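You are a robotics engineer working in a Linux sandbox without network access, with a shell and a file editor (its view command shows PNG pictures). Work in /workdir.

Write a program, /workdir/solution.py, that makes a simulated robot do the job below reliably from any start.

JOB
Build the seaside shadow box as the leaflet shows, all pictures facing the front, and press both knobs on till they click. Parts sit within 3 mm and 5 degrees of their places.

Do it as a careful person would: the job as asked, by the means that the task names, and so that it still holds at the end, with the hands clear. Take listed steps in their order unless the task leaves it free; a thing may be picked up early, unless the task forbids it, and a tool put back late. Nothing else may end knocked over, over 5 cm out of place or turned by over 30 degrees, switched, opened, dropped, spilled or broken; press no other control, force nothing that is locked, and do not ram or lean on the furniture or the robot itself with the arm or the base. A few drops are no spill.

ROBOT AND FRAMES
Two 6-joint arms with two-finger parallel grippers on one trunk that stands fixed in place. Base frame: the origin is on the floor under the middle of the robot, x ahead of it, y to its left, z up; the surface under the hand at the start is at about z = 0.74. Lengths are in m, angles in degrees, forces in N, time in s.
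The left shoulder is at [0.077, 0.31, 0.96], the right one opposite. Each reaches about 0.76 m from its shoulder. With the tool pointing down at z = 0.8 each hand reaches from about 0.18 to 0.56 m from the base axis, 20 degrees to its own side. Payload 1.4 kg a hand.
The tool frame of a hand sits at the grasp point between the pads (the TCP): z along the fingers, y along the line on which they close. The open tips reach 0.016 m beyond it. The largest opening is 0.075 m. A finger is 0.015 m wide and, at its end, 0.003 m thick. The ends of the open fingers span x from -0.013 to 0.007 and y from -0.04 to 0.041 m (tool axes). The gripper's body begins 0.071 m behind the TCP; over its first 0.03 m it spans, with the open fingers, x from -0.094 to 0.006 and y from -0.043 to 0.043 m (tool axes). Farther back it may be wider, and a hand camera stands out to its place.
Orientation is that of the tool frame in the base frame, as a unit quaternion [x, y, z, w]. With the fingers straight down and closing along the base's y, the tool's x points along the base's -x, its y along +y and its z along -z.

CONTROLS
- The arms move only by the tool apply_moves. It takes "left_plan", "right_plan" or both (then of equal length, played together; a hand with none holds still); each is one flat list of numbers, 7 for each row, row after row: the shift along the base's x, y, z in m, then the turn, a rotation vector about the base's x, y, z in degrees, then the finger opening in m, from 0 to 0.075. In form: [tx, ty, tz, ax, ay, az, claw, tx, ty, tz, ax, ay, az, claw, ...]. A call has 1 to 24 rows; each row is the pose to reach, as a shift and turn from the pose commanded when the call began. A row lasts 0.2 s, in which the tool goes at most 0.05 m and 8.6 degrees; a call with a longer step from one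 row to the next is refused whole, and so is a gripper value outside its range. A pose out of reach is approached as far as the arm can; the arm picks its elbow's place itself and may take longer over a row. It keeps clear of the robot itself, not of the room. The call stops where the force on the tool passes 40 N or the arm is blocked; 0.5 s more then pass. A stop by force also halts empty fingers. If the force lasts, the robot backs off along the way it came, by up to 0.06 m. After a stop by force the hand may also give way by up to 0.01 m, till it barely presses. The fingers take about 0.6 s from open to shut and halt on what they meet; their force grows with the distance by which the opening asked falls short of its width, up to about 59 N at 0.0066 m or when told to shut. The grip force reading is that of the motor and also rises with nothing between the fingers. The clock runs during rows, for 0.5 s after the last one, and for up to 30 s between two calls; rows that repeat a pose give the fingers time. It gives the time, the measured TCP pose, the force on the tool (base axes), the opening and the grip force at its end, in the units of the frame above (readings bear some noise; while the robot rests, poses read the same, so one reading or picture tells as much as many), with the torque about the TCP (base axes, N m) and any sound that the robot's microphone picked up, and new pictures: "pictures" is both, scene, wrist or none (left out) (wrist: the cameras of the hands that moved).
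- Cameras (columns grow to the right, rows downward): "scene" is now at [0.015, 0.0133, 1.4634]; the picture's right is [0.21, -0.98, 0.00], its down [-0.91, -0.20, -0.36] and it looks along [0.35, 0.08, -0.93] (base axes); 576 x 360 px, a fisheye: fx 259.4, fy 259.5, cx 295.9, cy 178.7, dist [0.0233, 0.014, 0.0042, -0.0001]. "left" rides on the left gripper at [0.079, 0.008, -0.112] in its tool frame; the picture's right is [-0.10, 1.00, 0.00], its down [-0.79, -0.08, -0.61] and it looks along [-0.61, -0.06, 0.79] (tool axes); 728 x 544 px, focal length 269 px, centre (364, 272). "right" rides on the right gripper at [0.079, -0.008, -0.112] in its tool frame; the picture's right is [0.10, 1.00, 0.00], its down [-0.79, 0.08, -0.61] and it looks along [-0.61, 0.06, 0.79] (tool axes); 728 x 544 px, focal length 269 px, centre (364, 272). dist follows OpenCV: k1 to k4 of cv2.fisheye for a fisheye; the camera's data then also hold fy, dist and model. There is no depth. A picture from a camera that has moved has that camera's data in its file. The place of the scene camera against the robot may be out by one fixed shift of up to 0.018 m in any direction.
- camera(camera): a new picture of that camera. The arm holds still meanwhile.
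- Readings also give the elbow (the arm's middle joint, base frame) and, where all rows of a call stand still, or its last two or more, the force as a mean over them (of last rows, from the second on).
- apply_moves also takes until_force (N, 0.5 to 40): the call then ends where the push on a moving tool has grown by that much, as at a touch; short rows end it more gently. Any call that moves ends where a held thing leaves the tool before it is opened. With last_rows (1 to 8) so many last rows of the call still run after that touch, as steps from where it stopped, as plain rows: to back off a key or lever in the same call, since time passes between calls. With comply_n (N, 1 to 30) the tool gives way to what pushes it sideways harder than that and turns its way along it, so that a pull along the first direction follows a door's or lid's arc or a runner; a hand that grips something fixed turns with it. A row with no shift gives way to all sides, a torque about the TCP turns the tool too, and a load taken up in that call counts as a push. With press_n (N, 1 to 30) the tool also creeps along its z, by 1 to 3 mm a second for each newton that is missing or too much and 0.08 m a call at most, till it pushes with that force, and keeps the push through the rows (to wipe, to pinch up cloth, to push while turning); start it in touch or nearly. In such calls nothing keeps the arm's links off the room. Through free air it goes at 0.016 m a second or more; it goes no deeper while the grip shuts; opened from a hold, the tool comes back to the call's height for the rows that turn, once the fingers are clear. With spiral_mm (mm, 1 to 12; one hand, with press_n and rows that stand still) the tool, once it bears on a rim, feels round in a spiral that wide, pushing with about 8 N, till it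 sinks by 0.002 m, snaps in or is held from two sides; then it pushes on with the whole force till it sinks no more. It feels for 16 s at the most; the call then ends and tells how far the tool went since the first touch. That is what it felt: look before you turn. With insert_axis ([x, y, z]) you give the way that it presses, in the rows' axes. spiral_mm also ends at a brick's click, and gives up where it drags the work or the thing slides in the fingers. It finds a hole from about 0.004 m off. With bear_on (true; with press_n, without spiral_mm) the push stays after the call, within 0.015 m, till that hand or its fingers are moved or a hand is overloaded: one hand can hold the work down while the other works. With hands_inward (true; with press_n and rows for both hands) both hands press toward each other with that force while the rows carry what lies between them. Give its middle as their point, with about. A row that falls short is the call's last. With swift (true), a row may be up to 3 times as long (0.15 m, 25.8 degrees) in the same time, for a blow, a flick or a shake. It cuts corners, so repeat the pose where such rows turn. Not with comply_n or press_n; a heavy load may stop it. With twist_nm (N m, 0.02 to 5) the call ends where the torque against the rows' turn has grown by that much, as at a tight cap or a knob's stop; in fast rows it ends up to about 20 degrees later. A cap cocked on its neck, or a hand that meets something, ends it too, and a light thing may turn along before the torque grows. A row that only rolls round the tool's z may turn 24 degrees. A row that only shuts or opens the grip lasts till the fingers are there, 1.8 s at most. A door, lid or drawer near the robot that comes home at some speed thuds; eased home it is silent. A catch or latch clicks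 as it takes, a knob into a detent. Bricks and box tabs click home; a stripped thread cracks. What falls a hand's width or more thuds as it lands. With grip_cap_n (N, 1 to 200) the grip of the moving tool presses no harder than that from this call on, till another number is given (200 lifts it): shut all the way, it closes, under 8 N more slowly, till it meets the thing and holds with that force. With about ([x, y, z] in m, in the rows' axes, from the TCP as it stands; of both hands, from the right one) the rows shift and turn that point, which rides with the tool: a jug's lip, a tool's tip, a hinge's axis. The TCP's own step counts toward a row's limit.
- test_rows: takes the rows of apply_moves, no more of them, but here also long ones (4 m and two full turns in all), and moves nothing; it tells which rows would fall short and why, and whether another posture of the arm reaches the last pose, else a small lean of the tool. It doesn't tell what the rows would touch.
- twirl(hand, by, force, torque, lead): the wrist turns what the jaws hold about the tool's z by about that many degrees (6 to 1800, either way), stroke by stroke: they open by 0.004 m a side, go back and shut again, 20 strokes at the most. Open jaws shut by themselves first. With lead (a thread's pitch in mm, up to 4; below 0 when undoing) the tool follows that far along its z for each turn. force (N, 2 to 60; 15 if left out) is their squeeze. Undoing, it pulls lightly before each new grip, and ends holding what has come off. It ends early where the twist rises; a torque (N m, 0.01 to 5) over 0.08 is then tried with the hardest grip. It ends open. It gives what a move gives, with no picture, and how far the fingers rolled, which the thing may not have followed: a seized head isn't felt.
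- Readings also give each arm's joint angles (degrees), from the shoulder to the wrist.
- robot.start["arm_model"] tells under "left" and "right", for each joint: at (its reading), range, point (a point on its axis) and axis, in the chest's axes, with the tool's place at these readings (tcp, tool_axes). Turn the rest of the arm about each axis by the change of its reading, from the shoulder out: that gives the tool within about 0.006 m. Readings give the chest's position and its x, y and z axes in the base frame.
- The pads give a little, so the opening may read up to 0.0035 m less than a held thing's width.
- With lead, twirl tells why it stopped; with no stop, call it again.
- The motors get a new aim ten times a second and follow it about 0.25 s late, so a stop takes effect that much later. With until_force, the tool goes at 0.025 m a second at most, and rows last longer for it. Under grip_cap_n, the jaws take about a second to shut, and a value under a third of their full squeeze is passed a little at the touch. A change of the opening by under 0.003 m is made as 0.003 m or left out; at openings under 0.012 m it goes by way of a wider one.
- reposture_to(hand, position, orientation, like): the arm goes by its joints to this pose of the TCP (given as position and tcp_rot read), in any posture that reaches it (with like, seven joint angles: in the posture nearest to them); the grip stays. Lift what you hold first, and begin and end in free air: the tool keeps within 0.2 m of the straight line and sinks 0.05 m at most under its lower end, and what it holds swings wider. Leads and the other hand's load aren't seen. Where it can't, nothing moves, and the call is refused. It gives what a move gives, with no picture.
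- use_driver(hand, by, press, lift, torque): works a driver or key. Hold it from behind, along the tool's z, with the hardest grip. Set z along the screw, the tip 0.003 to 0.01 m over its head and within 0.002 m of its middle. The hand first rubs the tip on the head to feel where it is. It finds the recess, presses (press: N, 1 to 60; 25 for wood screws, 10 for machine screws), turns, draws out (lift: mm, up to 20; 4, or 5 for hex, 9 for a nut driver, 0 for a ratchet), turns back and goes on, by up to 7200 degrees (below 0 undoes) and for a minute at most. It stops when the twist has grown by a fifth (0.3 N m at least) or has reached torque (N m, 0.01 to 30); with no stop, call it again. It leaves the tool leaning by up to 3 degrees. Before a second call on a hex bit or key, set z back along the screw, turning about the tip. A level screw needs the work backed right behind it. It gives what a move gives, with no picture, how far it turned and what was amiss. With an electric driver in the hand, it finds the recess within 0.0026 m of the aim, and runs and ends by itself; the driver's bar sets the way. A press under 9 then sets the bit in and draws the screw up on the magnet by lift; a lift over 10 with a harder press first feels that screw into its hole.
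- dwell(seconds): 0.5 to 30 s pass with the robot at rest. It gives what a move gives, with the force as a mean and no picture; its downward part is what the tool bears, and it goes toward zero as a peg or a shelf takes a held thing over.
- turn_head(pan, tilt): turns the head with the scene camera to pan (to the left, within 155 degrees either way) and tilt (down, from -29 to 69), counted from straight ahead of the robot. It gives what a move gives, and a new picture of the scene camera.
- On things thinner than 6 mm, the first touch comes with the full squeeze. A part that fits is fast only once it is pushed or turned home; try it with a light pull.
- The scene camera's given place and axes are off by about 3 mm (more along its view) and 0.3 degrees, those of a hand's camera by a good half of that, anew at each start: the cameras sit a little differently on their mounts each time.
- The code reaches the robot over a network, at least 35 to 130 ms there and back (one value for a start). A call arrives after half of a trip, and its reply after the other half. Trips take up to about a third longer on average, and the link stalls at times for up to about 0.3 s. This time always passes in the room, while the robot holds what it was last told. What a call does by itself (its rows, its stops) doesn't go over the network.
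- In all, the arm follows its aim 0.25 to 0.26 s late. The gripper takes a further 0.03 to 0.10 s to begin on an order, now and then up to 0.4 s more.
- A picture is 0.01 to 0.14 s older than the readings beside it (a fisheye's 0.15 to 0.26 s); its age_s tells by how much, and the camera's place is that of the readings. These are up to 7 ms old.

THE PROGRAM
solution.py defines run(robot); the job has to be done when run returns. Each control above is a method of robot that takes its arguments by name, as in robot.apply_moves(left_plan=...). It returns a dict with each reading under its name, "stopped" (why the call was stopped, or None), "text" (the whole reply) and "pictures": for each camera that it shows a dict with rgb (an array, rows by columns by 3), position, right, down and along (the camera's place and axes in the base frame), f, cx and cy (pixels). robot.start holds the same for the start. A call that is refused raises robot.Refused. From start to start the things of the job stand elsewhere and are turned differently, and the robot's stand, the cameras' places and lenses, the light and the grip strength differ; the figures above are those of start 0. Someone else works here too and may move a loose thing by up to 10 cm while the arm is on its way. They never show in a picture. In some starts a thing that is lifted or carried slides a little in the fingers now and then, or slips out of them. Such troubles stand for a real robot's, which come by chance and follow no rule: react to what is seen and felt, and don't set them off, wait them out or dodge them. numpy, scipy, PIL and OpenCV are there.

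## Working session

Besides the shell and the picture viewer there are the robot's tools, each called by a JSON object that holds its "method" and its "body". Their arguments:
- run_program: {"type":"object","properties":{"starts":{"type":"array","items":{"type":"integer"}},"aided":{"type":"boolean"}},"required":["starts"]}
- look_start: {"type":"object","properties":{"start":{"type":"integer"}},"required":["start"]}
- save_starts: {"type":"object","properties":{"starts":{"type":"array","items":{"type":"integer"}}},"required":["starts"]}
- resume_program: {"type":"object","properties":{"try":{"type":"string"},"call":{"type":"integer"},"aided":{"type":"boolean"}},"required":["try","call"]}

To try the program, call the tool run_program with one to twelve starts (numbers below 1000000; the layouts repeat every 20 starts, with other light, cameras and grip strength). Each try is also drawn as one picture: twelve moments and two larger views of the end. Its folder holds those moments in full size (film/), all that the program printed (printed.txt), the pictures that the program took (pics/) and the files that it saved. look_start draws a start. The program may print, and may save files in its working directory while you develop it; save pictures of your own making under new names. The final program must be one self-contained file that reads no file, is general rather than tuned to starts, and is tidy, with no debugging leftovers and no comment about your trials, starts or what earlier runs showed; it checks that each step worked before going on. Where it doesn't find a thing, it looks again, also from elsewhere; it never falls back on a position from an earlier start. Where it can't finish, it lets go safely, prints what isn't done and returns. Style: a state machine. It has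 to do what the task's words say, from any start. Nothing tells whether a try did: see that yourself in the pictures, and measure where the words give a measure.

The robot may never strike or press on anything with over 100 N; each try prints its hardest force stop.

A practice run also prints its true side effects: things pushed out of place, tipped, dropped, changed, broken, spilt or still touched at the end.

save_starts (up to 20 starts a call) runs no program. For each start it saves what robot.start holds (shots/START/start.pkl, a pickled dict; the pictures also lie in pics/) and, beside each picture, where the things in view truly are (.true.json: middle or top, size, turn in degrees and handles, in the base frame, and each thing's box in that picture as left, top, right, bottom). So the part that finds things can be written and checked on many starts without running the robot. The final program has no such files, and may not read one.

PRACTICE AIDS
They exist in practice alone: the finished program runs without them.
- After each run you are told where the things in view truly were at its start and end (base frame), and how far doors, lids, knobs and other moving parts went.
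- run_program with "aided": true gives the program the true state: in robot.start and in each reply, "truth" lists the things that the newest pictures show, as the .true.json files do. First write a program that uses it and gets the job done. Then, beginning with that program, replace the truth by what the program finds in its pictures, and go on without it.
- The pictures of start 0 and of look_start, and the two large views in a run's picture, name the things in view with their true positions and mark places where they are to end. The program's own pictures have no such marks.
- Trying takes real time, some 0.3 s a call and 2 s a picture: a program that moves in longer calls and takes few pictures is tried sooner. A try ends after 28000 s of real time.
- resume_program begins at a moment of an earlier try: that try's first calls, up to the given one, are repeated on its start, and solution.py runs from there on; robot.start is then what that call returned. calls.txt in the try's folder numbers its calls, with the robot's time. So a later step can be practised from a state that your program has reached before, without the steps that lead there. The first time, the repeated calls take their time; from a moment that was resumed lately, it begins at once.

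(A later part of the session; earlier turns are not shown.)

```bash
cd /workdir && cat src/55_view.py src/50_belief.py
```

```text
# ---------------------------------------------------------------------------
# Seeing: fitting the belief to one picture, and searching it for a thing
# ---------------------------------------------------------------------------
class Match:
    """How well a thing's edges lay on a picture: the number of points, and the share that agreed."""

    def __init__(self, agreement=()):
        self.agreement, self.count = agreement, len(agreement)
        self.share = float(np.mean(agreement)) if self.count else 0.0
        self.seen = self.count >= 10 and self.share >= 0.4
        self.clear = self.seen and self.share >= 0.55
        self.missing = self.count >= 20 and not self.seen


def pooled(matches):
    return Match(np.concatenate([match.agreement for match in matches]))


def overall(matches):
    """The share of all the matched things' points that agreed."""
    return pooled(matches.values()).share


def witnessed(matches, thing):
    """A thing's Match. If it lies in deep shadow, the things that ride on it may tell better that it is there."""
    together = pooled([match for other, match in matches.items() if other.rides_on(thing)])
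    return together if together.share > matches[thing].share and matches[thing].share > 0.15 else matches[thing]


class View:
    """One picture, the camera that took it, and a function that lists the items that may hide parts of it."""

    def __init__(self, belief, picture, camera, screens=list):
        self.belief, self.picture, self.camera, self.screens, self.fields = belief, picture, camera, screens, {}

    def corners(self, thing):
        """Some of the thing's corners that lie in the picture, in the camera's frame."""
        lens, corners = self.picture.lens, thing.mesh.packed().corners
        points = apply(inverse(self.camera.pose()) @ thing.pose(), corners[::1 + len(corners) // 60])
        pixels = lens.project(points)
        return points[(points[:, 2] > 0.03) & (pixels >= 0).all(1) & (pixels < (lens.width, lens.height)).all(1)]

    def doubt(self, thing):
        """How many pixels the thing may be off in the picture (one standard deviation)."""
        points, moves = self.corners(thing), self.belief.slopes_from(self.camera, thing)
        if not len(points):
            return 0.0
        spread = moves @ self.belief.spread @ moves.T
        rows = [pixel_slopes(points, axis, self.picture.lens.f) for axis in np.eye(2)]
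        return np.sqrt(max(((slopes @ spread) * slopes).sum(1).mean() for slopes in rows))

    def field(self, shrink):
        """The directions of the picture's edges, and the nearness of what may screen them."""
        if shrink not in self.fields:
            lens, real = self.picture.level(shrink)
            screening = cv2.dilate(render(self.screens(), self.camera.pose(), lens, 1)[2], disc_kernel(2))
            self.fields[shrink] = np.dstack([direction_field(real), screening])
        return self.fields[shrink]

    def slide(self, things, move, reach, shrink):
        """Draws the things, after a move, and slides the drawing over the picture by up to reach pixels.

        Gives the best score, the shift in pixels, and the middle of the things' edges in the
        camera's frame; or None if they are not in view.
        """
        lens, camera = self.picture.level(shrink)[0], self.camera.pose()
        items = [(thing.mesh, move @ thing.pose()) for thing in things]
        window = window_round(items, camera, lens, 3)
        if window is None:
            return None
        crop = lens.cropped(*window)
        colour, owner, nearness = render(items, camera, crop)
        own = (owner >= 0).astype(np.uint8)
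        template = direction_field(features(colour)) * cv2.dilate(own, disc_kernel(1))[..., None]
        weight = (template ** 2).sum(2)
        v, u = np.nonzero((weight > 0.3) & (own > 0))
        if len(u) < 8:
            return None
        r, (x0, y0, x1, y1) = int(np.ceil(reach / shrink)), window
        area = np.pad(self.field(shrink), ((r, r), (r, r), (0, 0)))[y0:y1 + 2 * r, x0:x1 + 2 * r]
        area *= area[..., 6:] < BEHIND * nearness[v, u].mean()
        scores = sum(cv2.matchTemplate(area[..., k:k + 3].copy(), template[..., k:k + 3].copy(), cv2.TM_CCORR)
                     for k in (0, 3))
        _, best, _, place = cv2.minMaxLoc(scores / weight.sum())
        middle = crop.rays([[u.mean(), v.mean()]])[0] / nearness[v, u].mean()
        return best, (np.array(place) - r) * float(shrink), middle

    def span(self, thing, place):
        """The thing's size in the picture, in pixels, if it were at a pose."""
        return thing.mesh.size() * self.picture.lens.f / gap(place, self.camera.pose())[0]

    def rough_step(self, things, axis):
        """A first step that lays the things roughly on the picture, by a turn about an axis and a shift."""
        lens, camera, place = self.picture.lens, self.camera.pose(), things[0].pose()
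        moves = self.belief.slopes_from(self.camera, things[0])
        turning = axis @ camera[:3, :3] @ moves[3:]
        count = int(np.degrees(np.sqrt(turning @ self.belief.spread @ turning)))
        reach, shrink = min(3 * self.doubt(things[0]), 90), 2 if self.span(things[0], place) > 180 else 1
        best, step = -np.inf, np.zeros(len(turning))
        for angle in np.radians(2.5) * np.arange(-count, count + 1):
            spin = pose(place[:3, 3], rotation(axis * angle)) @ shift(*-place[:3, 3])
            found = self.slide(things, spin, reach, shrink)
            if found and found[0] > best:
                best, pixels, middle = found
                before = apply(inverse(spin @ camera) @ camera, middle)
                rows = np.vstack([pixel_slopes(before, np.eye(2), lens.f) @ moves, turning])
                surprise = np.r_[(lens.project(middle) - lens.project(before))[0] + pixels, angle]
                step = self.belief.gain(rows, (0.7, 0.7, np.radians(0.7))) @ surprise
        return step

    def study(self, things, others=(), doubt=None, axis=None):
        """Fits the belief to the things' edges, the first thing being the main one. Gives each thing's Match.

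        doubt is how many pixels that thing may be off, and axis the one about which it may be turned the most.
        """
        belief, matches = self.belief, {thing: Match() for thing in things}
        things = [thing for thing in things if len(self.corners(thing))]
        if not things:
            return matches
        before, prior = belief.state(), np.linalg.inv(belief.spread)
        step, information = np.zeros(len(prior)), 0
        if doubt is None:
            doubt = self.doubt(things[0])
            if doubt > 3.5:
                step = self.rough_step(things, self.camera.pose()[:3, 2] if axis is None else axis)
        levels = [(2, 4), (1, 3), (1, 2)]
        if self.span(things[0], things[0].pose()) < 120:
            levels = [(1, 4), (1, 3), (1, 2)]
        elif doubt > 2.5:
            levels = [(4, 4), (2, 4), (2, 3), (1, 3), (1, 2)]
        for shrink, reach in levels:
            belief.restore(before)
            belief.advance(step)
            camera = self.camera.pose()
            edges = Edges(self.picture, camera, [thing.item() for thing in things],
                          [thing.item() for thing in others], self.screens(), shrink, reach)
            if not edges.count:
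                continue
            maps = np.array([belief.slopes_from(self.camera, thing) for thing in things])
            blurs = [self.blur(thing) for thing in things]
            result = edges.solve(maps, blurs, prior, step, [True] * len(things))
            if (shrink, reach) == levels[-1]:
                matches.update({thing: Match(result[2][edges.item == k]) for k, thing in enumerate(things)})
                result = edges.solve(maps, blurs, prior, step, [matches[thing].seen for thing in things])
                information = result[1]
            step = result[0]
        belief.restore(before)
        if any(match.seen for match in matches.values()):
            belief.advance(step)
            belief.spread = np.linalg.inv(prior + information)
        return matches

    def blur(self, thing):
        """The spread of a thing's pose that one picture leaves, for faults of the lens and of the model.

        The size of a small thing's outline tells little of its distance.
        """
        place = inverse(self.camera.pose()) @ thing.pose()
        root = adjoint(place) * sigmas(0.1 + 0.25 * np.linalg.norm(place[:3, 3]) / self.picture.lens.f / MM, 0.08)
        away = np.r_[place[:3, 3] * (6 * MM / thing.mesh.size()) ** 2, 0, 0, 0]
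        return root @ root.T + np.outer(away, away)

    def on_level(self, pixels, z):
        """Where the rays through the pixels meet a height."""
        camera = self.camera.pose()
        rays = self.picture.lens.rays(pixels) @ camera[:3, :3].T
        return camera[:3, 3] + rays * ((z - camera[2, 3]) / np.minimum(rays[:, 2], -0.05))[:, None]

    def slid(self, things, guess, distance, shrink):
        """The best match of the things when the first is slid over its level from a guess: score and pose."""
        camera, lens = self.camera.pose(), self.picture.lens
        reach = min(distance * lens.f / gap(guess, camera)[0], 120)
        found = self.slide(things, guess @ inverse(things[0].pose()), reach, shrink)
        if not found:
            return -1.0, guess
        middle = apply(camera, found[2])
        return found[0], shift(*self.on_level(lens.project(found[2]) + found[1], middle[2])[0] - middle) @ guess

    def search(self, things, guesses, distance, sigma, others=(), keep=4):
        """Seeks the first thing, with those riding on it, within a distance of the guessed poses.

        If it is found the belief takes it in. Gives its Match.
        """
        belief, thing = self.belief, things[0]
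        span = self.span(thing, guesses[0]) if guesses else 0
        shrink = 4 if span > 200 else 2 if span > 50 else 1
        ranked = sorted((self.slid(things, guess, distance, shrink) for guess in guesses), key=lambda pair: -pair[0])
        ranked = sorted((self.slid(things, guess, 0.02, max(shrink // 2, 1)) for _, guess in ranked[:3 * keep]),
                        key=lambda pair: -pair[0])
        before, tried = belief.state(), []
        best = 0, Match(), before
        for _, guess in ranked:
            if len(tried) < keep and not any(within(guess, other, 0.01, 8) for other in tried):
                tried.append(guess)
                belief.restore(before)
                belief.put(thing, None, guess, sigma)
                matches = self.study(things, others, doubt=3 if shrink > 2 else 0)
                if witnessed(matches, thing).seen and overall(matches) > best[0]:
                    best = overall(matches), witnessed(matches, thing), belief.state()
        belief.restore(best[2])
        return best[1]

    def red_spots(self, z, diameter):
        """The places, on a level, of red patches of about that size."""
        rgb = cv2.GaussianBlur(self.picture.rgb, (0, 0), 0.7).astype(np.float32)
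        red = (rgb[..., 0] > 1.75 * rgb[..., 1] + 8) & (rgb[..., 0] > 1.6 * rgb[..., 2] + 8)
        count, _, stats, middles = cv2.connectedComponentsWithStats(red.astype(np.uint8))
        if count < 2:
            return []
        places, camera = self.on_level(middles[1:], z), self.camera.pose()
        across = diameter * self.picture.lens.f / ((places - camera[:3, 3]) @ camera[:3, 2])
        fill = stats[1:, cv2.CC_STAT_AREA] / across ** 2
        return list(places[(fill > 0.2) & (fill < 2.6)])


# ---------------------------------------------------------------------------
# The belief: where everything is, and how surely (one Kalman filter)
# ---------------------------------------------------------------------------
def sigmas(mm, degrees):
    """Standard deviations of a step, from shifts in mm and turns in degrees (one for all, or one per axis)."""
    return np.r_[np.broadcast_to(mm, 3) * MM, np.radians(np.broadcast_to(degrees, 3))]


def flat(mm, degrees):
    """Standard deviations for a thing that stands on a level surface."""
    return sigmas((mm, mm, 0.1), (0.03, 0.03, degrees))


class Thing:
    """Anything with a pose against a parent (None for the base frame)."""

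    def __init__(self, name, mesh, parent, local):
        self.name, self.mesh, self.parent, self.local = name, mesh, parent, local
        self.slopes, self.span = np.eye(6), None

    def pose(self):
        return self.local if self.parent is None else self.parent.pose() @ self.local

    def item(self):
        return self.mesh, self.pose()

    def advance(self, step):
        self.local = self.local @ nudge(step)

    def rides_on(self, other):
        return self is other or (self.parent is not None and self.parent.rides_on(other))


class Joints(Thing):
    """The tool's pose as the motors read it, corrected by an offset for each joint."""

    def __init__(self, chain, shoulder):
        super().__init__("joints", None, shoulder, np.eye(4))
        self.chain, self.offsets = chain, np.zeros(6)
        self.reading, self.angles, self.places = chain.tool, chain.rest, None

    def advance(self, step):
        self.offsets = self.offsets + np.degrees(step)
        self.local, self.places, self.slopes = self.chain.forward(self.angles + self.offsets)

    def read(self, reading):
        self.reading, self.angles = reading, self.chain.solve(reading)[0]
        self.advance(np.zeros(6))


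class Belief:
    """The things, and the joint covariance of a small step of each against its parent."""

    def __init__(self):
        self.things, self.spread = [], np.zeros((0, 0))

    def add(self, thing, sigma):
        size = len(self.spread)
        thing.span, self.spread = slice(size, size + 6), np.pad(self.spread, (0, 6))
        self.things.append(thing)
        self.loosen(thing, sigma)
        return thing

    def loosen(self, thing, sigma, about=np.eye(4)):
        """The thing may have moved by so much, about a frame given in its own."""
        root = adjoint(about) * sigma
        self.spread[thing.span, thing.span] += root @ root.T

    def fade(self, thing, share, sigma):
        """Keeps only a share of what is known of the thing's step."""
        self.spread[thing.span] *= share
        self.spread[:, thing.span] *= share
        self.loosen(thing, sigma * np.sqrt(1 - share ** 2))

    def put(self, thing, parent, local, sigma):
        thing.parent, thing.local = parent, local
        self.fade(thing, 0, sigma)

    def slopes(self, thing):
        """The thing's step, in its own frame, for a unit of each unknown."""
        result, back, link = np.zeros((6, len(self.spread))), inverse(thing.pose()), thing
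        while link is not None:
            result[:, link.span] = adjoint(back @ link.pose()) @ link.slopes
            link = link.parent
        return result

    def slopes_from(self, viewer, thing):
        """The thing's step against a viewer, in the viewer's frame."""
        return adjoint(inverse(viewer.pose()) @ thing.pose()) @ self.slopes(thing) - self.slopes(viewer)

    def attach(self, thing, parent):
        """From now on the thing rides on another parent."""
        before, place = self.slopes(thing), thing.pose()
        thing.parent, thing.local = parent, place if parent is None else inverse(parent.pose()) @ place
        change = np.eye(len(self.spread))
        change[thing.span] += before - self.slopes(thing)
        self.spread = change @ self.spread @ change.T

    @contextlib.contextmanager
    def riding(self, things, carrier):
        """For a while, some loose things ride on a carrier."""
        for thing in things:
            self.attach(thing, carrier)
        try:
            yield
        finally:
            for thing in things:
                self.attach(thing, None)

    def gain(self, rows, noise):
        return self.spread @ rows.T @ np.linalg.inv(rows @ self.spread @ rows.T + np.diag(np.square(noise)))

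    def tell(self, rows, surprise, noise):
        """Takes in a measurement: rows times the unknowns are surprise, give or take noise."""
        gain = self.gain(rows, noise)
        self.advance(gain @ surprise)
        self.spread = self.spread - gain @ rows @ self.spread

    def steer(self, thing, local, about, axes, sigma):
        """The thing is now at a new pose against its parent, as far as some axes of a frame in it go."""
        rows = np.zeros((6, len(self.spread)))
        rows[:, thing.span] = adjoint(inverse(about))
        self.tell(rows[axes], step_of(inverse(thing.local @ about) @ local @ about)[axes], sigma[axes])

    def advance(self, step):
        for thing in self.things:
            thing.advance(step[thing.span])

    def state(self):
        return self.spread.copy(), [dict(vars(thing)) for thing in self.things]

    def restore(self, state):
        self.spread = state[0].copy()
        for thing, values in zip(self.things, state[1]):
            vars(thing).update(values)
```

```bash
cd /workdir && cat src/70_plan.py src/15_chain.py src/10_geometry.py
```

```text
# ---------------------------------------------------------------------------
# Planning: grips, where the box should stand, and how to drag it there
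# ---------------------------------------------------------------------------
TABLE = Mesh().block((100, 1200), (-900, 900), (640, TABLE_Z / MM), TABLE_COLOUR), np.eye(4)
DECK_EDGE = 0.165  # the trunk's deck overhangs the table up to here
TRUNK = (Mesh().block((-100, DECK_EDGE / MM), (-480, 480), (795, 862), CHARCOAL)
         .block((-60, 50), (-50, 50), (860, 1500), CHARCOAL).block((0, 120), (240, 360), (860, 1020), CHARCOAL)
         .block((0, 120), (-360, -240), (860, 1020), CHARCOAL), np.eye(4))
NEIGHBOURS = Mesh().block((190, 500), (-140, 200), (0, 110), WHITE)
PICK_GAP, RELEASE_GAP, BRUSH = 18 * MM, 8.5 * MM, 3 * MM


def strain(clearance, spare, least=2.0):
    """The cost of a pose with so much clearance and so many degrees to spare; infinite if they are too few."""
    feasible = (np.asarray(clearance) > 1.5 * MM) & (spare > least)
    return np.where(feasible, 0.012 / np.maximum(clearance, MM) + 20 / np.maximum(spare, 1), np.inf)


def level_poses(x, y, yaw):
    """Poses on the table for arrays of places and headings."""
    x, y, yaw = np.broadcast_arrays(x, y, yaw)
    poses = np.zeros(x.shape + (4, 4))
    poses[..., :3, :3] = spins(np.array([0, 0, 1.0]), np.radians(yaw))
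    poses[..., 3] = np.stack([x, y, np.full(x.shape, TABLE_Z), np.ones(x.shape)], -1)
    return poses


def levelled(T):
    return level_poses(T[0, 3], T[1, 3], heading(T))


def with_load(part, held):
    """Probes of the hand and of a part that it holds at a pose."""
    return np.vstack([hand_probes(part.thickness), np.c_[apply(held, part.skin[:, :3]), part.skin[:, 3]]])


def way_in(part, tool, obstacles, held):
    """The clearance on the way down to a tool pose that seats a part, and the height at which that way starts."""
    probes, hand = with_load(part, held), hand_probes(part.thickness + RELEASE_GAP)
    height = part.entry + 0.014
    while height < 0.14 and obstacles.clearance(shift(z=height) @ tool, probes) < 0.014:
        height += 0.007
    return min(obstacles.clearance(shift(z=z) @ tool, hand) for z in np.arange(0, height, 0.02)), height


def apart(first, second):
    """The least gap between two sets of balls."""
    return (np.linalg.norm(first[:, None, :3] - second[:, :3], axis=2) - first[:, 3:] - second[:, 3]).min()


def camera_ring():
    """Poses all round the origin from which a hand's camera sees it clear of the fingers, and how awkward each is."""
    inward = pose(matrix=np.array([[0, 0, -1], [-1, 0, 0], [0, 1, 0.0]]))
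    places = [turn("z", azimuth) @ turn("y", -elevation) @ shift(x=distance) @ inward for azimuth in range(0, 360, 15)
              for elevation in (25, 35, 45, 55, 65, 77) for distance in (0.22, 0.27, 0.32, 0.39)]
    aims = list(itertools.product((0, 30, -30, 60, -60), (0, 27, -27)))
    turned = [turn("z", roll) @ turn("y", pan) @ turn("x", -13 if pan else -19) for roll, pan in aims]
    costs = np.tile(np.abs(aims) @ (1 / 150, 1 / 60), len(places))
    return (np.array(places)[:, None] @ turned).reshape(-1, 4, 4), costs


RING, RING_COSTS = camera_ring()


class Floor:
    """How far each place on the table is from the things that stand on it."""
    CELL, CORNER = 0.004, np.array([0.0, -0.9])

    def __init__(self, items, front):
        free = np.ones((450, 250), np.uint8)
        for mesh, T in items:
            corners = (apply(T, mesh.packed().corners)[:, :2] - self.CORNER) / self.CELL
            cv2.fillConvexPoly(free, cv2.convexHull(np.rint(corners).astype(np.int32)), 0)
        free[:, :int(front / self.CELL)] = 0
        inside = cv2.distanceTransform(1 - free, cv2.DIST_L2, 5)
        self.field = (cv2.distanceTransform(free, cv2.DIST_L2, 5) - inside) * self.CELL

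    def clearance(self, thing, poses):
        """The gap round the thing's footprint at each pose."""
        ring = thing.mesh.footprint()[:, :2]
        outline = np.vstack([np.linspace(a, b, 10, endpoint=False) for a, b in zip(ring, np.roll(ring, 1, 0))])
        points = outline @ np.swapaxes(poses[..., :2, :2], -1, -2) + poses[..., None, :2, 3]
        cells = np.clip(np.rint((points - self.CORNER) / self.CELL).astype(int), 0, (249, 449))
        return self.field[cells[..., 1], cells[..., 0]].min(-1)


class Planner:
    """Chooses poses that are within reach and clear of the room."""

    def __init__(self, kit, arms):
        self.kit, self.arms, self.seatings, self.homes = kit, arms, {}, {}

    def obstacles(self, arm=None, without=()):
        """What a hand has to keep clear of; with an arm given, the other arm too."""
        items = [thing.item() for thing in self.kit.things() if thing not in without] + [TABLE, TRUNK]
        if self.homes:
            items.append((NEIGHBOURS, self.homes[self.kit.boards["right"]]))
        for other in self.arms.values():
            if arm is not None and other is not arm:
                items += other.items() + other.links()
        return Obstacles(items)

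    def front(self):
        """How near to the robot the box may come: the table's edge lies a little before the boards."""
        return max(0.18, np.mean([apply(home, (0, -0.14, 0))[0] for home in self.homes.values()]) - 0.055)

    def floor(self, mover):
        riders = self.kit.with_riders(mover)
        items = [thing.item() for thing in self.kit.things() if thing not in riders]
        return Floor(items, self.front() if mover is self.kit.box else 0)

    def opening(self, part, tool, lift):
        """The opening that leaves the most room on both sides of the fingers, on their way up from a part."""
        obstacles = self.obstacles(without=[part])

        def tightness(extra):
            hand = hand_probes(part.thickness + extra)
            outside = min(obstacles.clearance(shift(z=z) @ tool, hand) for z in np.linspace(0, lift, 4))
            return 2 / extra + 1 / max(outside, 0.1 * MM)

        return part.thickness + min((RELEASE_GAP, 12 * MM, PICK_GAP, 24 * MM), key=tightness)

    def pick_options(self, part, least=2.0, move=np.eye(4), grips=None, side=None):
        """For each grip, the cost of taking the part (moved, if a move is given), the grip to use, and the lift."""
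        arm, obstacles, options = self.arms[side or part.side], self.obstacles(without=[part]), []
        if part.parent is arm.tool:
            return [(0.0, inverse(part.local), 0.0)]
        shut, narrow, wide = (hand_probes(part.thickness + extra) for extra in (0, RELEASE_GAP, PICK_GAP))

        def cost_of(tools, spare):
            """Where there is little room the fingers open less, and beside a loose part they may brush a thing."""
            inner = obstacles.clearance(tools[0], shut)
            room = min(inner, *(obstacles.clearance(tool, wide) for tool in tools))
            if room > 6 * MM:
                return strain(room, spare)
            room = min(inner, *(obstacles.clearance(tool, narrow) for tool in tools))
            return min(2 + strain(room, spare), 12 + strain(room + BRUSH * (part.parent is None), spare))

        usable = {option[0] for option in self.seating(part)} if grips is None else range(len(grips))
        for number, (grip, awkward) in enumerate(grips or part.grips):
            lift = max(part.height - apply(grip, PINCH)[2], part.depth) + 0.016
            best = np.inf, grip, lift
            for turned in part.turns * (number in usable):
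                tools = [shift(z=z) @ part.pose() @ turned @ grip for z in (0, lift / 2, lift)]
                spare = arm.solve(move @ tools)[1].min()
                if spare > least:
                    best = min(best, (awkward + cost_of(tools, spare), turned @ grip, lift), key=by_first)
            options.append(best)
        return options

    def pick_costs(self, part, least=2.0, move=np.eye(4)):
        return np.array([cost for cost, _, _ in self.pick_options(part, least, move)])

    def seating(self, part):
        """For each grip and turn of the part: its number, the tool's poses in the box (down and up), and the clearance.

        A part in the hand has just the one grip, which may brush what is round it.
        """
        held = part.parent is self.arms[part.side].tool
        if held or part not in self.seatings:
            earlier = self.kit.parts[:self.kit.parts.index(part)]
            obstacles = Obstacles([(self.kit.box.mesh, np.eye(4))] + [(other.mesh, other.seat) for other in earlier])
            grips, options = [inverse(part.local)] if held else [grip for grip, _ in part.grips], []
            for (number, grip), turned in itertools.product(enumerate(grips), part.turns):
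                tool = part.seat @ turned @ grip
                clearance, height = way_in(part, tool, obstacles, inverse(grip))
                if clearance + BRUSH * held > 1.5 * MM:
                    options.append((number, np.array([tool, shift(z=height) @ tool]), clearance + BRUSH * held))
            if held:
                return options
            self.seatings[part] = options
        return self.seatings[part]

    def build_costs(self, part, picks, boxes, least):
        """The cost of building the part in, for each grip (rows) and each pose of the box (columns).

        Every way of seating it is tried for the last pose, only the best ones for the rest.
        """
        costs = np.full((len(picks), len(boxes)), np.inf)
        options = sorted(self.seating(part), key=lambda option: picks[option[0]] + 0.012 / option[2])
        least = np.broadcast_to(least, len(boxes))
        for rank, (number, tools, clearance) in enumerate(options):
            if np.isfinite(picks[number]):
                some = slice(0 if rank < 48 else -1, None)
                spare = self.arms[part.side].solve(boxes[some, None] @ tools)[1].min(1)
                cost = picks[number] + strain(clearance, spare, least[some])
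                costs[number, some] = np.minimum(costs[number, some], cost)
        return costs

    def seat_option(self, part, held, brush=0.0):
        """The cost, the seat in the box and the height to start from, for a part held at a pose in the hand."""
        arm, obstacles, best = self.arms[part.side], self.obstacles(without=[part]), (np.inf, part.seat, 0)
        for turned in part.turns:
            tool = self.kit.box.pose() @ part.seat @ turned @ inverse(held)
            if arm.solve(tool)[1] > 1:
                clearance, height = way_in(part, tool, obstacles, held)
                cost = strain(clearance + brush, arm.solve([tool, shift(z=height) @ tool])[1].min(), 1)
                best = min(best, (cost, part.seat @ turned, height), key=by_first)
        return best

    def grip_for(self, part):
        """The best (grip, lift) with which the part can be both taken and built in as things stand, or None."""
        options = self.pick_options(part)
        costs = self.build_costs(part, [cost for cost, _, _ in options], self.kit.box.pose()[None], 3)[:, 0]
        for brush, number in itertools.product((0, BRUSH), np.argsort(costs)[:min(np.isfinite(costs).sum(), 16)]):
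            _, grip, lift = options[number]
            if np.isfinite(self.seat_option(part, inverse(grip), brush)[0]):
                return grip, lift
        return None

    def box_goal(self, parts, inertia=None):
        """A new pose of the box at which as many as can be of the next parts go in with ease, or None.

        With inertia the present pose competes too, by that much cheaper, and None is given if it wins.
        """
        box, here = self.kit.box, self.kit.box.pose()
        middle = np.mean([home[1, 3] for home in self.homes.values()])
        x, y, yaw = (values.ravel() for values in np.meshgrid(
            self.front() + np.arange(0.07, 0.27, 0.01), middle + np.arange(-0.16, 0.17, 0.02), np.arange(0, 360, 7.5)))
        boxes = level_poses(x, y, yaw)
        room, behind = self.floor(box).clearance(box, boxes), Floor([self.kit.leaflet.item()], 0).clearance(box, boxes)
        effort = np.abs(wrap(yaw - heading(here))) / 60 + 8 * np.hypot(x - here[0, 3], y - here[1, 3])
        free = (room > 0.012) & (behind > 0.035) & (effort > 0.1)
        boxes, total = boxes[free], (effort + 0.06 / np.clip(room, MM, 0.05))[free]
        least = np.full(len(boxes), 4.5)
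        if inertia is not None:
            boxes, total, least = np.vstack([boxes, [here]]), np.r_[total, -inertia], np.r_[least, 3]
        for part in parts:
            picks = self.pick_costs(part)
            if np.isinf(picks.min()):
                picks = [3 * awkward for _, awkward in part.grips]
            costs = self.build_costs(part, picks, boxes, least).min(0)
            served = np.isfinite(costs)
            if not served.any():
                if part is parts[0]:
                    return None
                break
            boxes, total, least = boxes[served], (total + 0.4 * costs)[served], least[served]
        goal = boxes[total.argmin()]
        return None if np.array_equal(goal, here) else goal

    def board_goal(self, board, parts):
        """The nearest pose of a board at which its next part, and if can be the rest, are in easy reach; or None."""
        parts = [part for part in parts if part is parts[0] or part.parent is board]
        room = 0.1 + apply(inverse(self.homes[board]), board.pose()[:3, 3])[1]
        if self.kit.lies_on(board, parts[0].pose()[:3, 3]):
            for wanted, least, pull in itertools.product((parts, parts[:1]), (11, 7), np.arange(0.02, room, 0.01)):
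                goal = board.pose() @ shift(y=-pull)
                move = goal @ inverse(board.pose())
                if all(np.isfinite(self.pick_costs(part, least, move).min()) for part in wanted):
                    return goal
        return None

    def track(self, thing, goal):
        """Level poses along which the thing slides to a goal with room around it."""
        start, floor = thing.pose(), self.floor(thing)
        a, b, arc = start[:2, 3], goal[:2, 3], wrap(heading(goal) - heading(start))
        offsets = np.stack(np.meshgrid(*[np.arange(-0.12, 0.121, 0.02)] * 2), -1).reshape(-1, 2)
        vias, shares, best = (a + b) / 2 + offsets, np.linspace(0, 3, 37), (np.inf, None)
        ends = floor.clearance(thing, np.array([start, goal]))
        needed = np.minimum(0.025, np.minimum(ends[0] + 0.015 * shares, ends[1] + 0.015 * shares[::-1]) - 0.004)
        pull = np.interp(shares, range(4), (0, 1, 1, 0))[:, None]
        places = np.where(shares[:, None] < 1.5, a, b) * (1 - pull) + vias[:, None] * pull
        for first, second in ((0.5, 0.5), (0.25, 0.75), (0, 1), (0, 0.5), (0.5, 1), (0, 0), (1, 1)):
            yaws = heading(start) + arc * np.interp(shares, range(4), (0, first, second, 1))
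            poses = level_poses(places[..., 0], places[..., 1], yaws)
            costs = (np.linalg.norm(vias - a, axis=1) + np.linalg.norm(vias - b, axis=1) + 0.1 * np.hypot(*offsets.T)
                     + 20 * np.maximum(needed - floor.clearance(thing, poses), 0).max(1))
            best = min(best, (costs.min(), poses[costs.argmin()]), key=by_first)
        return best[1]

    def haul(self, thing, track):
        """How to drag a thing along as much of a track as can be: arm, grip, thickness, and number of poses."""
        free = [arm for arm in self.arms.values() if arm.opening > 0]
        riders = self.kit.with_riders(thing)
        holds = [(place, thickness, None, 0) for place, thickness in self.kit.handles[thing]]
        holds += [(part.local @ at(x, 0, 70), part.thickness, part, 4) for part in riders[1:]
                  if part.depth == HOLDER_DEPTH * MM for x in (0, 22, -22)]
        if self.kit.lid in riders and thing is self.kit.box:
            holds.append((self.kit.lid.local @ at(0, 0, 15), self.kit.lid.thickness, self.kit.lid, 8))
        room, best = self.obstacles(without=riders), (np.inf, None)
        for place, thickness, rider, extra in holds:
            own = Obstacles([other.item() for other in riders if other is not rider])
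            hand = hand_probes(thickness + PICK_GAP)
            for (grip, awkward), arm in itertools.product(grips_at(place, leans=(0, 20, -20)), free):
                angles, spare = arm.solve(track @ grip)
                spare = np.minimum.accumulate(np.minimum(spare, arm.solve(shift(z=0.035) @ track @ grip)[1]))
                smooth = np.cumprod(np.abs(np.diff(angles, axis=0, prepend=angles[:1])).max(1) < 60) > 0
                count = int(((spare > 3) & smooth).sum())
                if count > 3 and 2 * (len(track) - count) < best[0]:
                    clearance = min([own.clearance(shift(z=z) @ thing.pose() @ grip, hand) for z in (0, 0.02)]
                                    + [room.clearance(T @ grip, hand) - 0.004 for T in track[:count:4]])
                    cost = 2 * (len(track) - count) + extra + awkward + strain(clearance, spare[count - 1])
                    best = min(best, (cost, (arm, grip, thickness, count)), key=by_first)
        return best[1]

    def viewpoints(self, arm, point, costs, company):
        """Tool poses, the best first, from which a hand's camera sees a point and its arm keeps off some balls.

        costs tells how much each place of the camera's ring is disliked.
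        """
        tools = shift(*point) @ RING @ inverse(arm.camera.local)
        angles, spare = arm.solve(tools)
        costs = np.where(spare > 6, costs + RING_COSTS + 4 / np.maximum(spare, 6), np.inf)
        sights = point + np.linspace(0.2, 0.9, 8)[:, None, None] * RING[:, :3, 3]
        hidden = Obstacles([TRUNK]).distances(sights.reshape(-1, 3)).min(0).reshape(len(sights), -1).min(0) < 0.025
        costs, obstacles, hand, used = costs + 3 * hidden, self.obstacles(), hand_probes(arm.opening), set()
        for k in np.argsort(costs)[:np.isfinite(costs).sum()]:
            place = tuple(RING[k, :3, 3].round(3))
            if place not in used and obstacles.clearance(tools[k], hand) > 0.035:
                if apart(arm.balls(angles[k]), company) > 0.06:
                    used.add(place)
                    yield tools[k]

    def overlooks(self, arm, place, distance=0.32, steepness=0.9):
        """Tool poses for a look down on a place, from about a distance and a sine of elevation."""
        distances = np.linalg.norm(RING[:, :3, 3], axis=1)
        costs = np.abs(distances - distance) / 0.05 + np.abs(RING[:, 2, 3] / distances - steepness) / 0.1
        other = next(other for other in self.arms.values() if other is not arm)
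        return self.viewpoints(arm, np.add(place, (0, 0, 0.03)), costs, other.balls(other.joints.angles))

    def lookouts(self, arm, holder, part, seated):
        """Tool poses, the best first, from which a free hand's camera sees the face of a plate in the other hand.

        It is to be seen where it is, and also with the holder's tool at the pose that seats it.
        """
        tools = holder.pose(), seated
        company = np.vstack([holder.balls(angles) for angles in holder.solve(tools)[0]])
        scenery = [thing.item() for thing in self.kit.things() if thing is not part] + holder.links() + [TRUNK]
        point = np.mean([apply(tool @ part.local, (0, 0, part.height / 2)) for tool in tools], 0)
        places = RING[:, :3, 3]
        facing = -places @ part.pose()[:3, 1] / (places ** 2).sum(1)
        costs = -2 * np.maximum(facing, -0.8 * facing) - 4 * np.minimum(arm.outward * places[:, 1], 0.05)

        def merit(tool):
            camera, areas = tool @ arm.camera.local, []
            for held in tools:
                items = [(part.mesh, held @ part.local), *hand_items(held, holder.width), *hand_items(tool, arm.width)]
                areas.append((render(items + scenery, camera, arm.lens.scaled(0.4), 1)[1] == 0).sum())
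            return np.sqrt(areas).sum() * (1 if (camera[:3, 3] - point) @ part.pose()[:3, 1] < 0 else 0.85)

        found = [(merit(tool), tool) for tool in itertools.islice(self.viewpoints(arm, point, costs, company), 8)]
        if apart(arm.balls(arm.joints.angles), company) > 0.05:
            found.append((1.18 * merit(arm.pose()), arm.pose()))
        return [tool for merit, tool in sorted(found, key=lambda pair: -pair[0]) if merit > 0]


# ---------------------------------------------------------------------------
# Arm kinematics
# ---------------------------------------------------------------------------
JOINTS = [0, 1, 3, 4, 5, 6]


def spins(axis, radians):
    """Rotation matrices about one axis, one for each angle."""
    K = cross_matrix(axis)
    radians = np.asarray(radians)[..., None, None]
    return np.eye(3) + np.sin(radians) * K + (1 - np.cos(radians)) * (K @ K)


def swing(axis, a, b):
    """The angle about the axis, in radians, that takes direction a toward direction b."""
    return np.arctan2(np.cross(a, b) @ axis, (a * b).sum(-1) - (a @ axis) * (b @ axis))


class Chain:
    """One arm: a swivel, three parallel hinges, and a wrist whose two axes meet."""

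    def __init__(self, start, side):
        model, chest = start["arm_model"][side], pose(start["chest position"], np.array(start["chest axes"]).T)
        self.rest, self.limits = np.array(model["at"])[JOINTS], np.array(model["range"])[JOINTS]
        self.points = apply(chest, model["point"])[JOINTS]
        self.axes = np.array(model["axis"])[JOINTS] @ chest[:3, :3].T
        self.axes /= np.linalg.norm(self.axes, axis=1)[:, None]
        self.tool = chest @ pose(model["tcp"], Rotation.from_matrix(np.array(model["tool_axes"]).T).as_matrix())
        self.wrist = self.points[5] + self.axes[5] * ((self.points[4] - self.points[5]) @ self.axes[5])

    def forward(self, angles):
        """The tool's pose, each joint's place, and the tool's step (own frame) for a radian of each joint."""
        T, places, axes = np.eye(4), [], []
        for point, axis, angle in zip(self.points, self.axes, np.radians(angles - self.rest)):
            places.append(apply(T, point))
            axes.append(T[:3, :3] @ axis)
            R = rotation(axis * angle)
            T = T @ pose(point - R @ point, R)
        T, places, axes = T @ self.tool, np.array(places), np.array(axes)
        return T, places, np.vstack([(np.cross(axes, T[:3, 3] - places) @ T[:3, :3]).T, (axes @ T[:3, :3]).T])

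    def to_wrist(self, poses):
        """The way from the swivel to the wrist, at tool poses."""
        return poses[..., :3, :3] @ apply(inverse(self.tool), self.wrist) + poses[..., :3, 3] - self.points[0]

    def radius(self, poses):
        """How far the wrist is from the swivel's axis, near which the arm cannot be steered."""
        return np.linalg.norm(self.to_wrist(poses)[..., :2], axis=-1)

    def solve(self, poses, offsets=0.0):
        """Joint angles (less offsets) for tool poses, and the degrees to spare (below 0: out of reach)."""
        poses = np.asarray(poses)
        swivel, hinge, _, _, bend, roll = self.axes
        base, shoulder, elbow, knuckle = self.points[:4]
        wrist = self.to_wrist(poses)
        first = swing(swivel, self.wrist - base, wrist)
        back = spins(swivel, -first)
        rest = back @ poses[..., :3, :3] @ self.tool[:3, :3].T
        pointing = rest @ roll
        a, b = hinge @ roll, hinge @ np.cross(bend, roll)
        fifth = np.sign(b) * (np.arcsin(np.clip(pointing @ hinge, -1, 1)) - np.arcsin(a))
        pitch = swing(hinge, spins(bend, fifth) @ roll, pointing)
        sixth = swing(roll, bend, spins(bend, -fifth) @ spins(hinge, -pitch) @ rest @ bend)
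        span = (back @ wrist[..., None])[..., 0] + base - spins(hinge, pitch) @ (self.wrist - knuckle) - shoulder
        upper, fore = elbow - shoulder, knuckle - elbow
        sizes = np.linalg.norm(upper), np.linalg.norm(fore)
        cosine = ((span ** 2).sum(-1) - sizes[0] ** 2 - sizes[1] ** 2) / (2 * sizes[0] * sizes[1])
        third = np.arccos(np.clip(cosine, -1, 1)) - swing(hinge, upper, fore)
        second = swing(hinge, upper + spins(hinge, third) @ fore, span)
        angles = np.stack([first, second, third, pitch - second - third, fifth, sixth], -1)
        middle, half = self.limits.mean(1), np.ptp(self.limits, axis=1) / 2
        away = wrap(self.rest + np.degrees(angles) - offsets - middle)
        spare = (half - np.maximum(np.abs(away), np.abs(away + offsets))).min(-1)
        return middle + away, np.minimum(spare, np.minimum((0.97 - cosine) * 100, (self.radius(poses) - 0.13) * 200))


# ---------------------------------------------------------------------------
# Poses (4 x 4 matrices; lengths in m, angles in degrees unless said otherwise)
# ---------------------------------------------------------------------------
MM = 0.001
by_first = operator.itemgetter(0)


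def rotation(vector):
    """Rotation matrix of a rotation vector in radians."""
    return cv2.Rodrigues(np.asarray(vector, float))[0]


def rotation_vector(matrix):
    """Rotation vector, in radians, of a rotation matrix."""
    return Rotation.from_matrix(matrix[:3, :3]).as_rotvec()


def pose(position=(0, 0, 0), matrix=None):
    result = np.eye(4)
    result[:3, 3] = position
    if matrix is not None:
        result[:3, :3] = matrix
    return result


def shift(x=0.0, y=0.0, z=0.0):
    return pose((x, y, z))


def turn(axis, degrees):
    return pose(matrix=rotation(np.radians(degrees) * np.eye(3)["xyz".index(axis)]))


def inverse(T):
    return pose(-T[:3, :3].T @ T[:3, 3], T[:3, :3].T)


def apply(T, points):
    return np.asarray(points, float) @ T[:3, :3].T + T[:3, 3]


def nudge(step):
    """The pose of a small step: three shifts, then a rotation vector in radians."""
    return pose(step[:3], rotation(step[3:]))


def step_of(T):
    return np.r_[T[:3, 3], rotation_vector(T)]


def cross_matrix(v):
    return np.array([[0, -v[2], v[1]], [v[2], 0, -v[0]], [-v[1], v[0], 0.0]])


def adjoint(T):
    """Carries a small step from the frame T into the frame that T is given in."""
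    result = np.zeros((6, 6))
    result[:3, :3] = result[3:, 3:] = T[:3, :3]
    result[:3, 3:] = cross_matrix(T[:3, 3]) @ T[:3, :3]
    return result


def heading(T):
    return np.degrees(np.arctan2(T[1, 0], T[0, 0]))


def tilt(T):
    return np.degrees(np.arccos(np.clip(T[2, 2], -1, 1)))


def wrap(degrees, period=360):
    return (degrees + period / 2) % period - period / 2


def arc_between(A, B):
    """The rotation vector, in radians, that turns the pose A into B."""
    return rotation_vector(B[:3, :3] @ A[:3, :3].T)


def blend(A, B, share):
    """The pose that share of the way from A to B."""
    return pose(A[:3, 3] + share * (B[:3, 3] - A[:3, 3]), rotation(share * arc_between(A, B)) @ A[:3, :3])


def gap(A, B):
    """Distance (m) and angle (degrees) between two poses."""
    return np.linalg.norm(A[:3, 3] - B[:3, 3]), np.degrees(np.linalg.norm(arc_between(A, B)))


def within(A, B, distance, degrees):
    return np.less(gap(A, B), (distance, degrees)).all()
```

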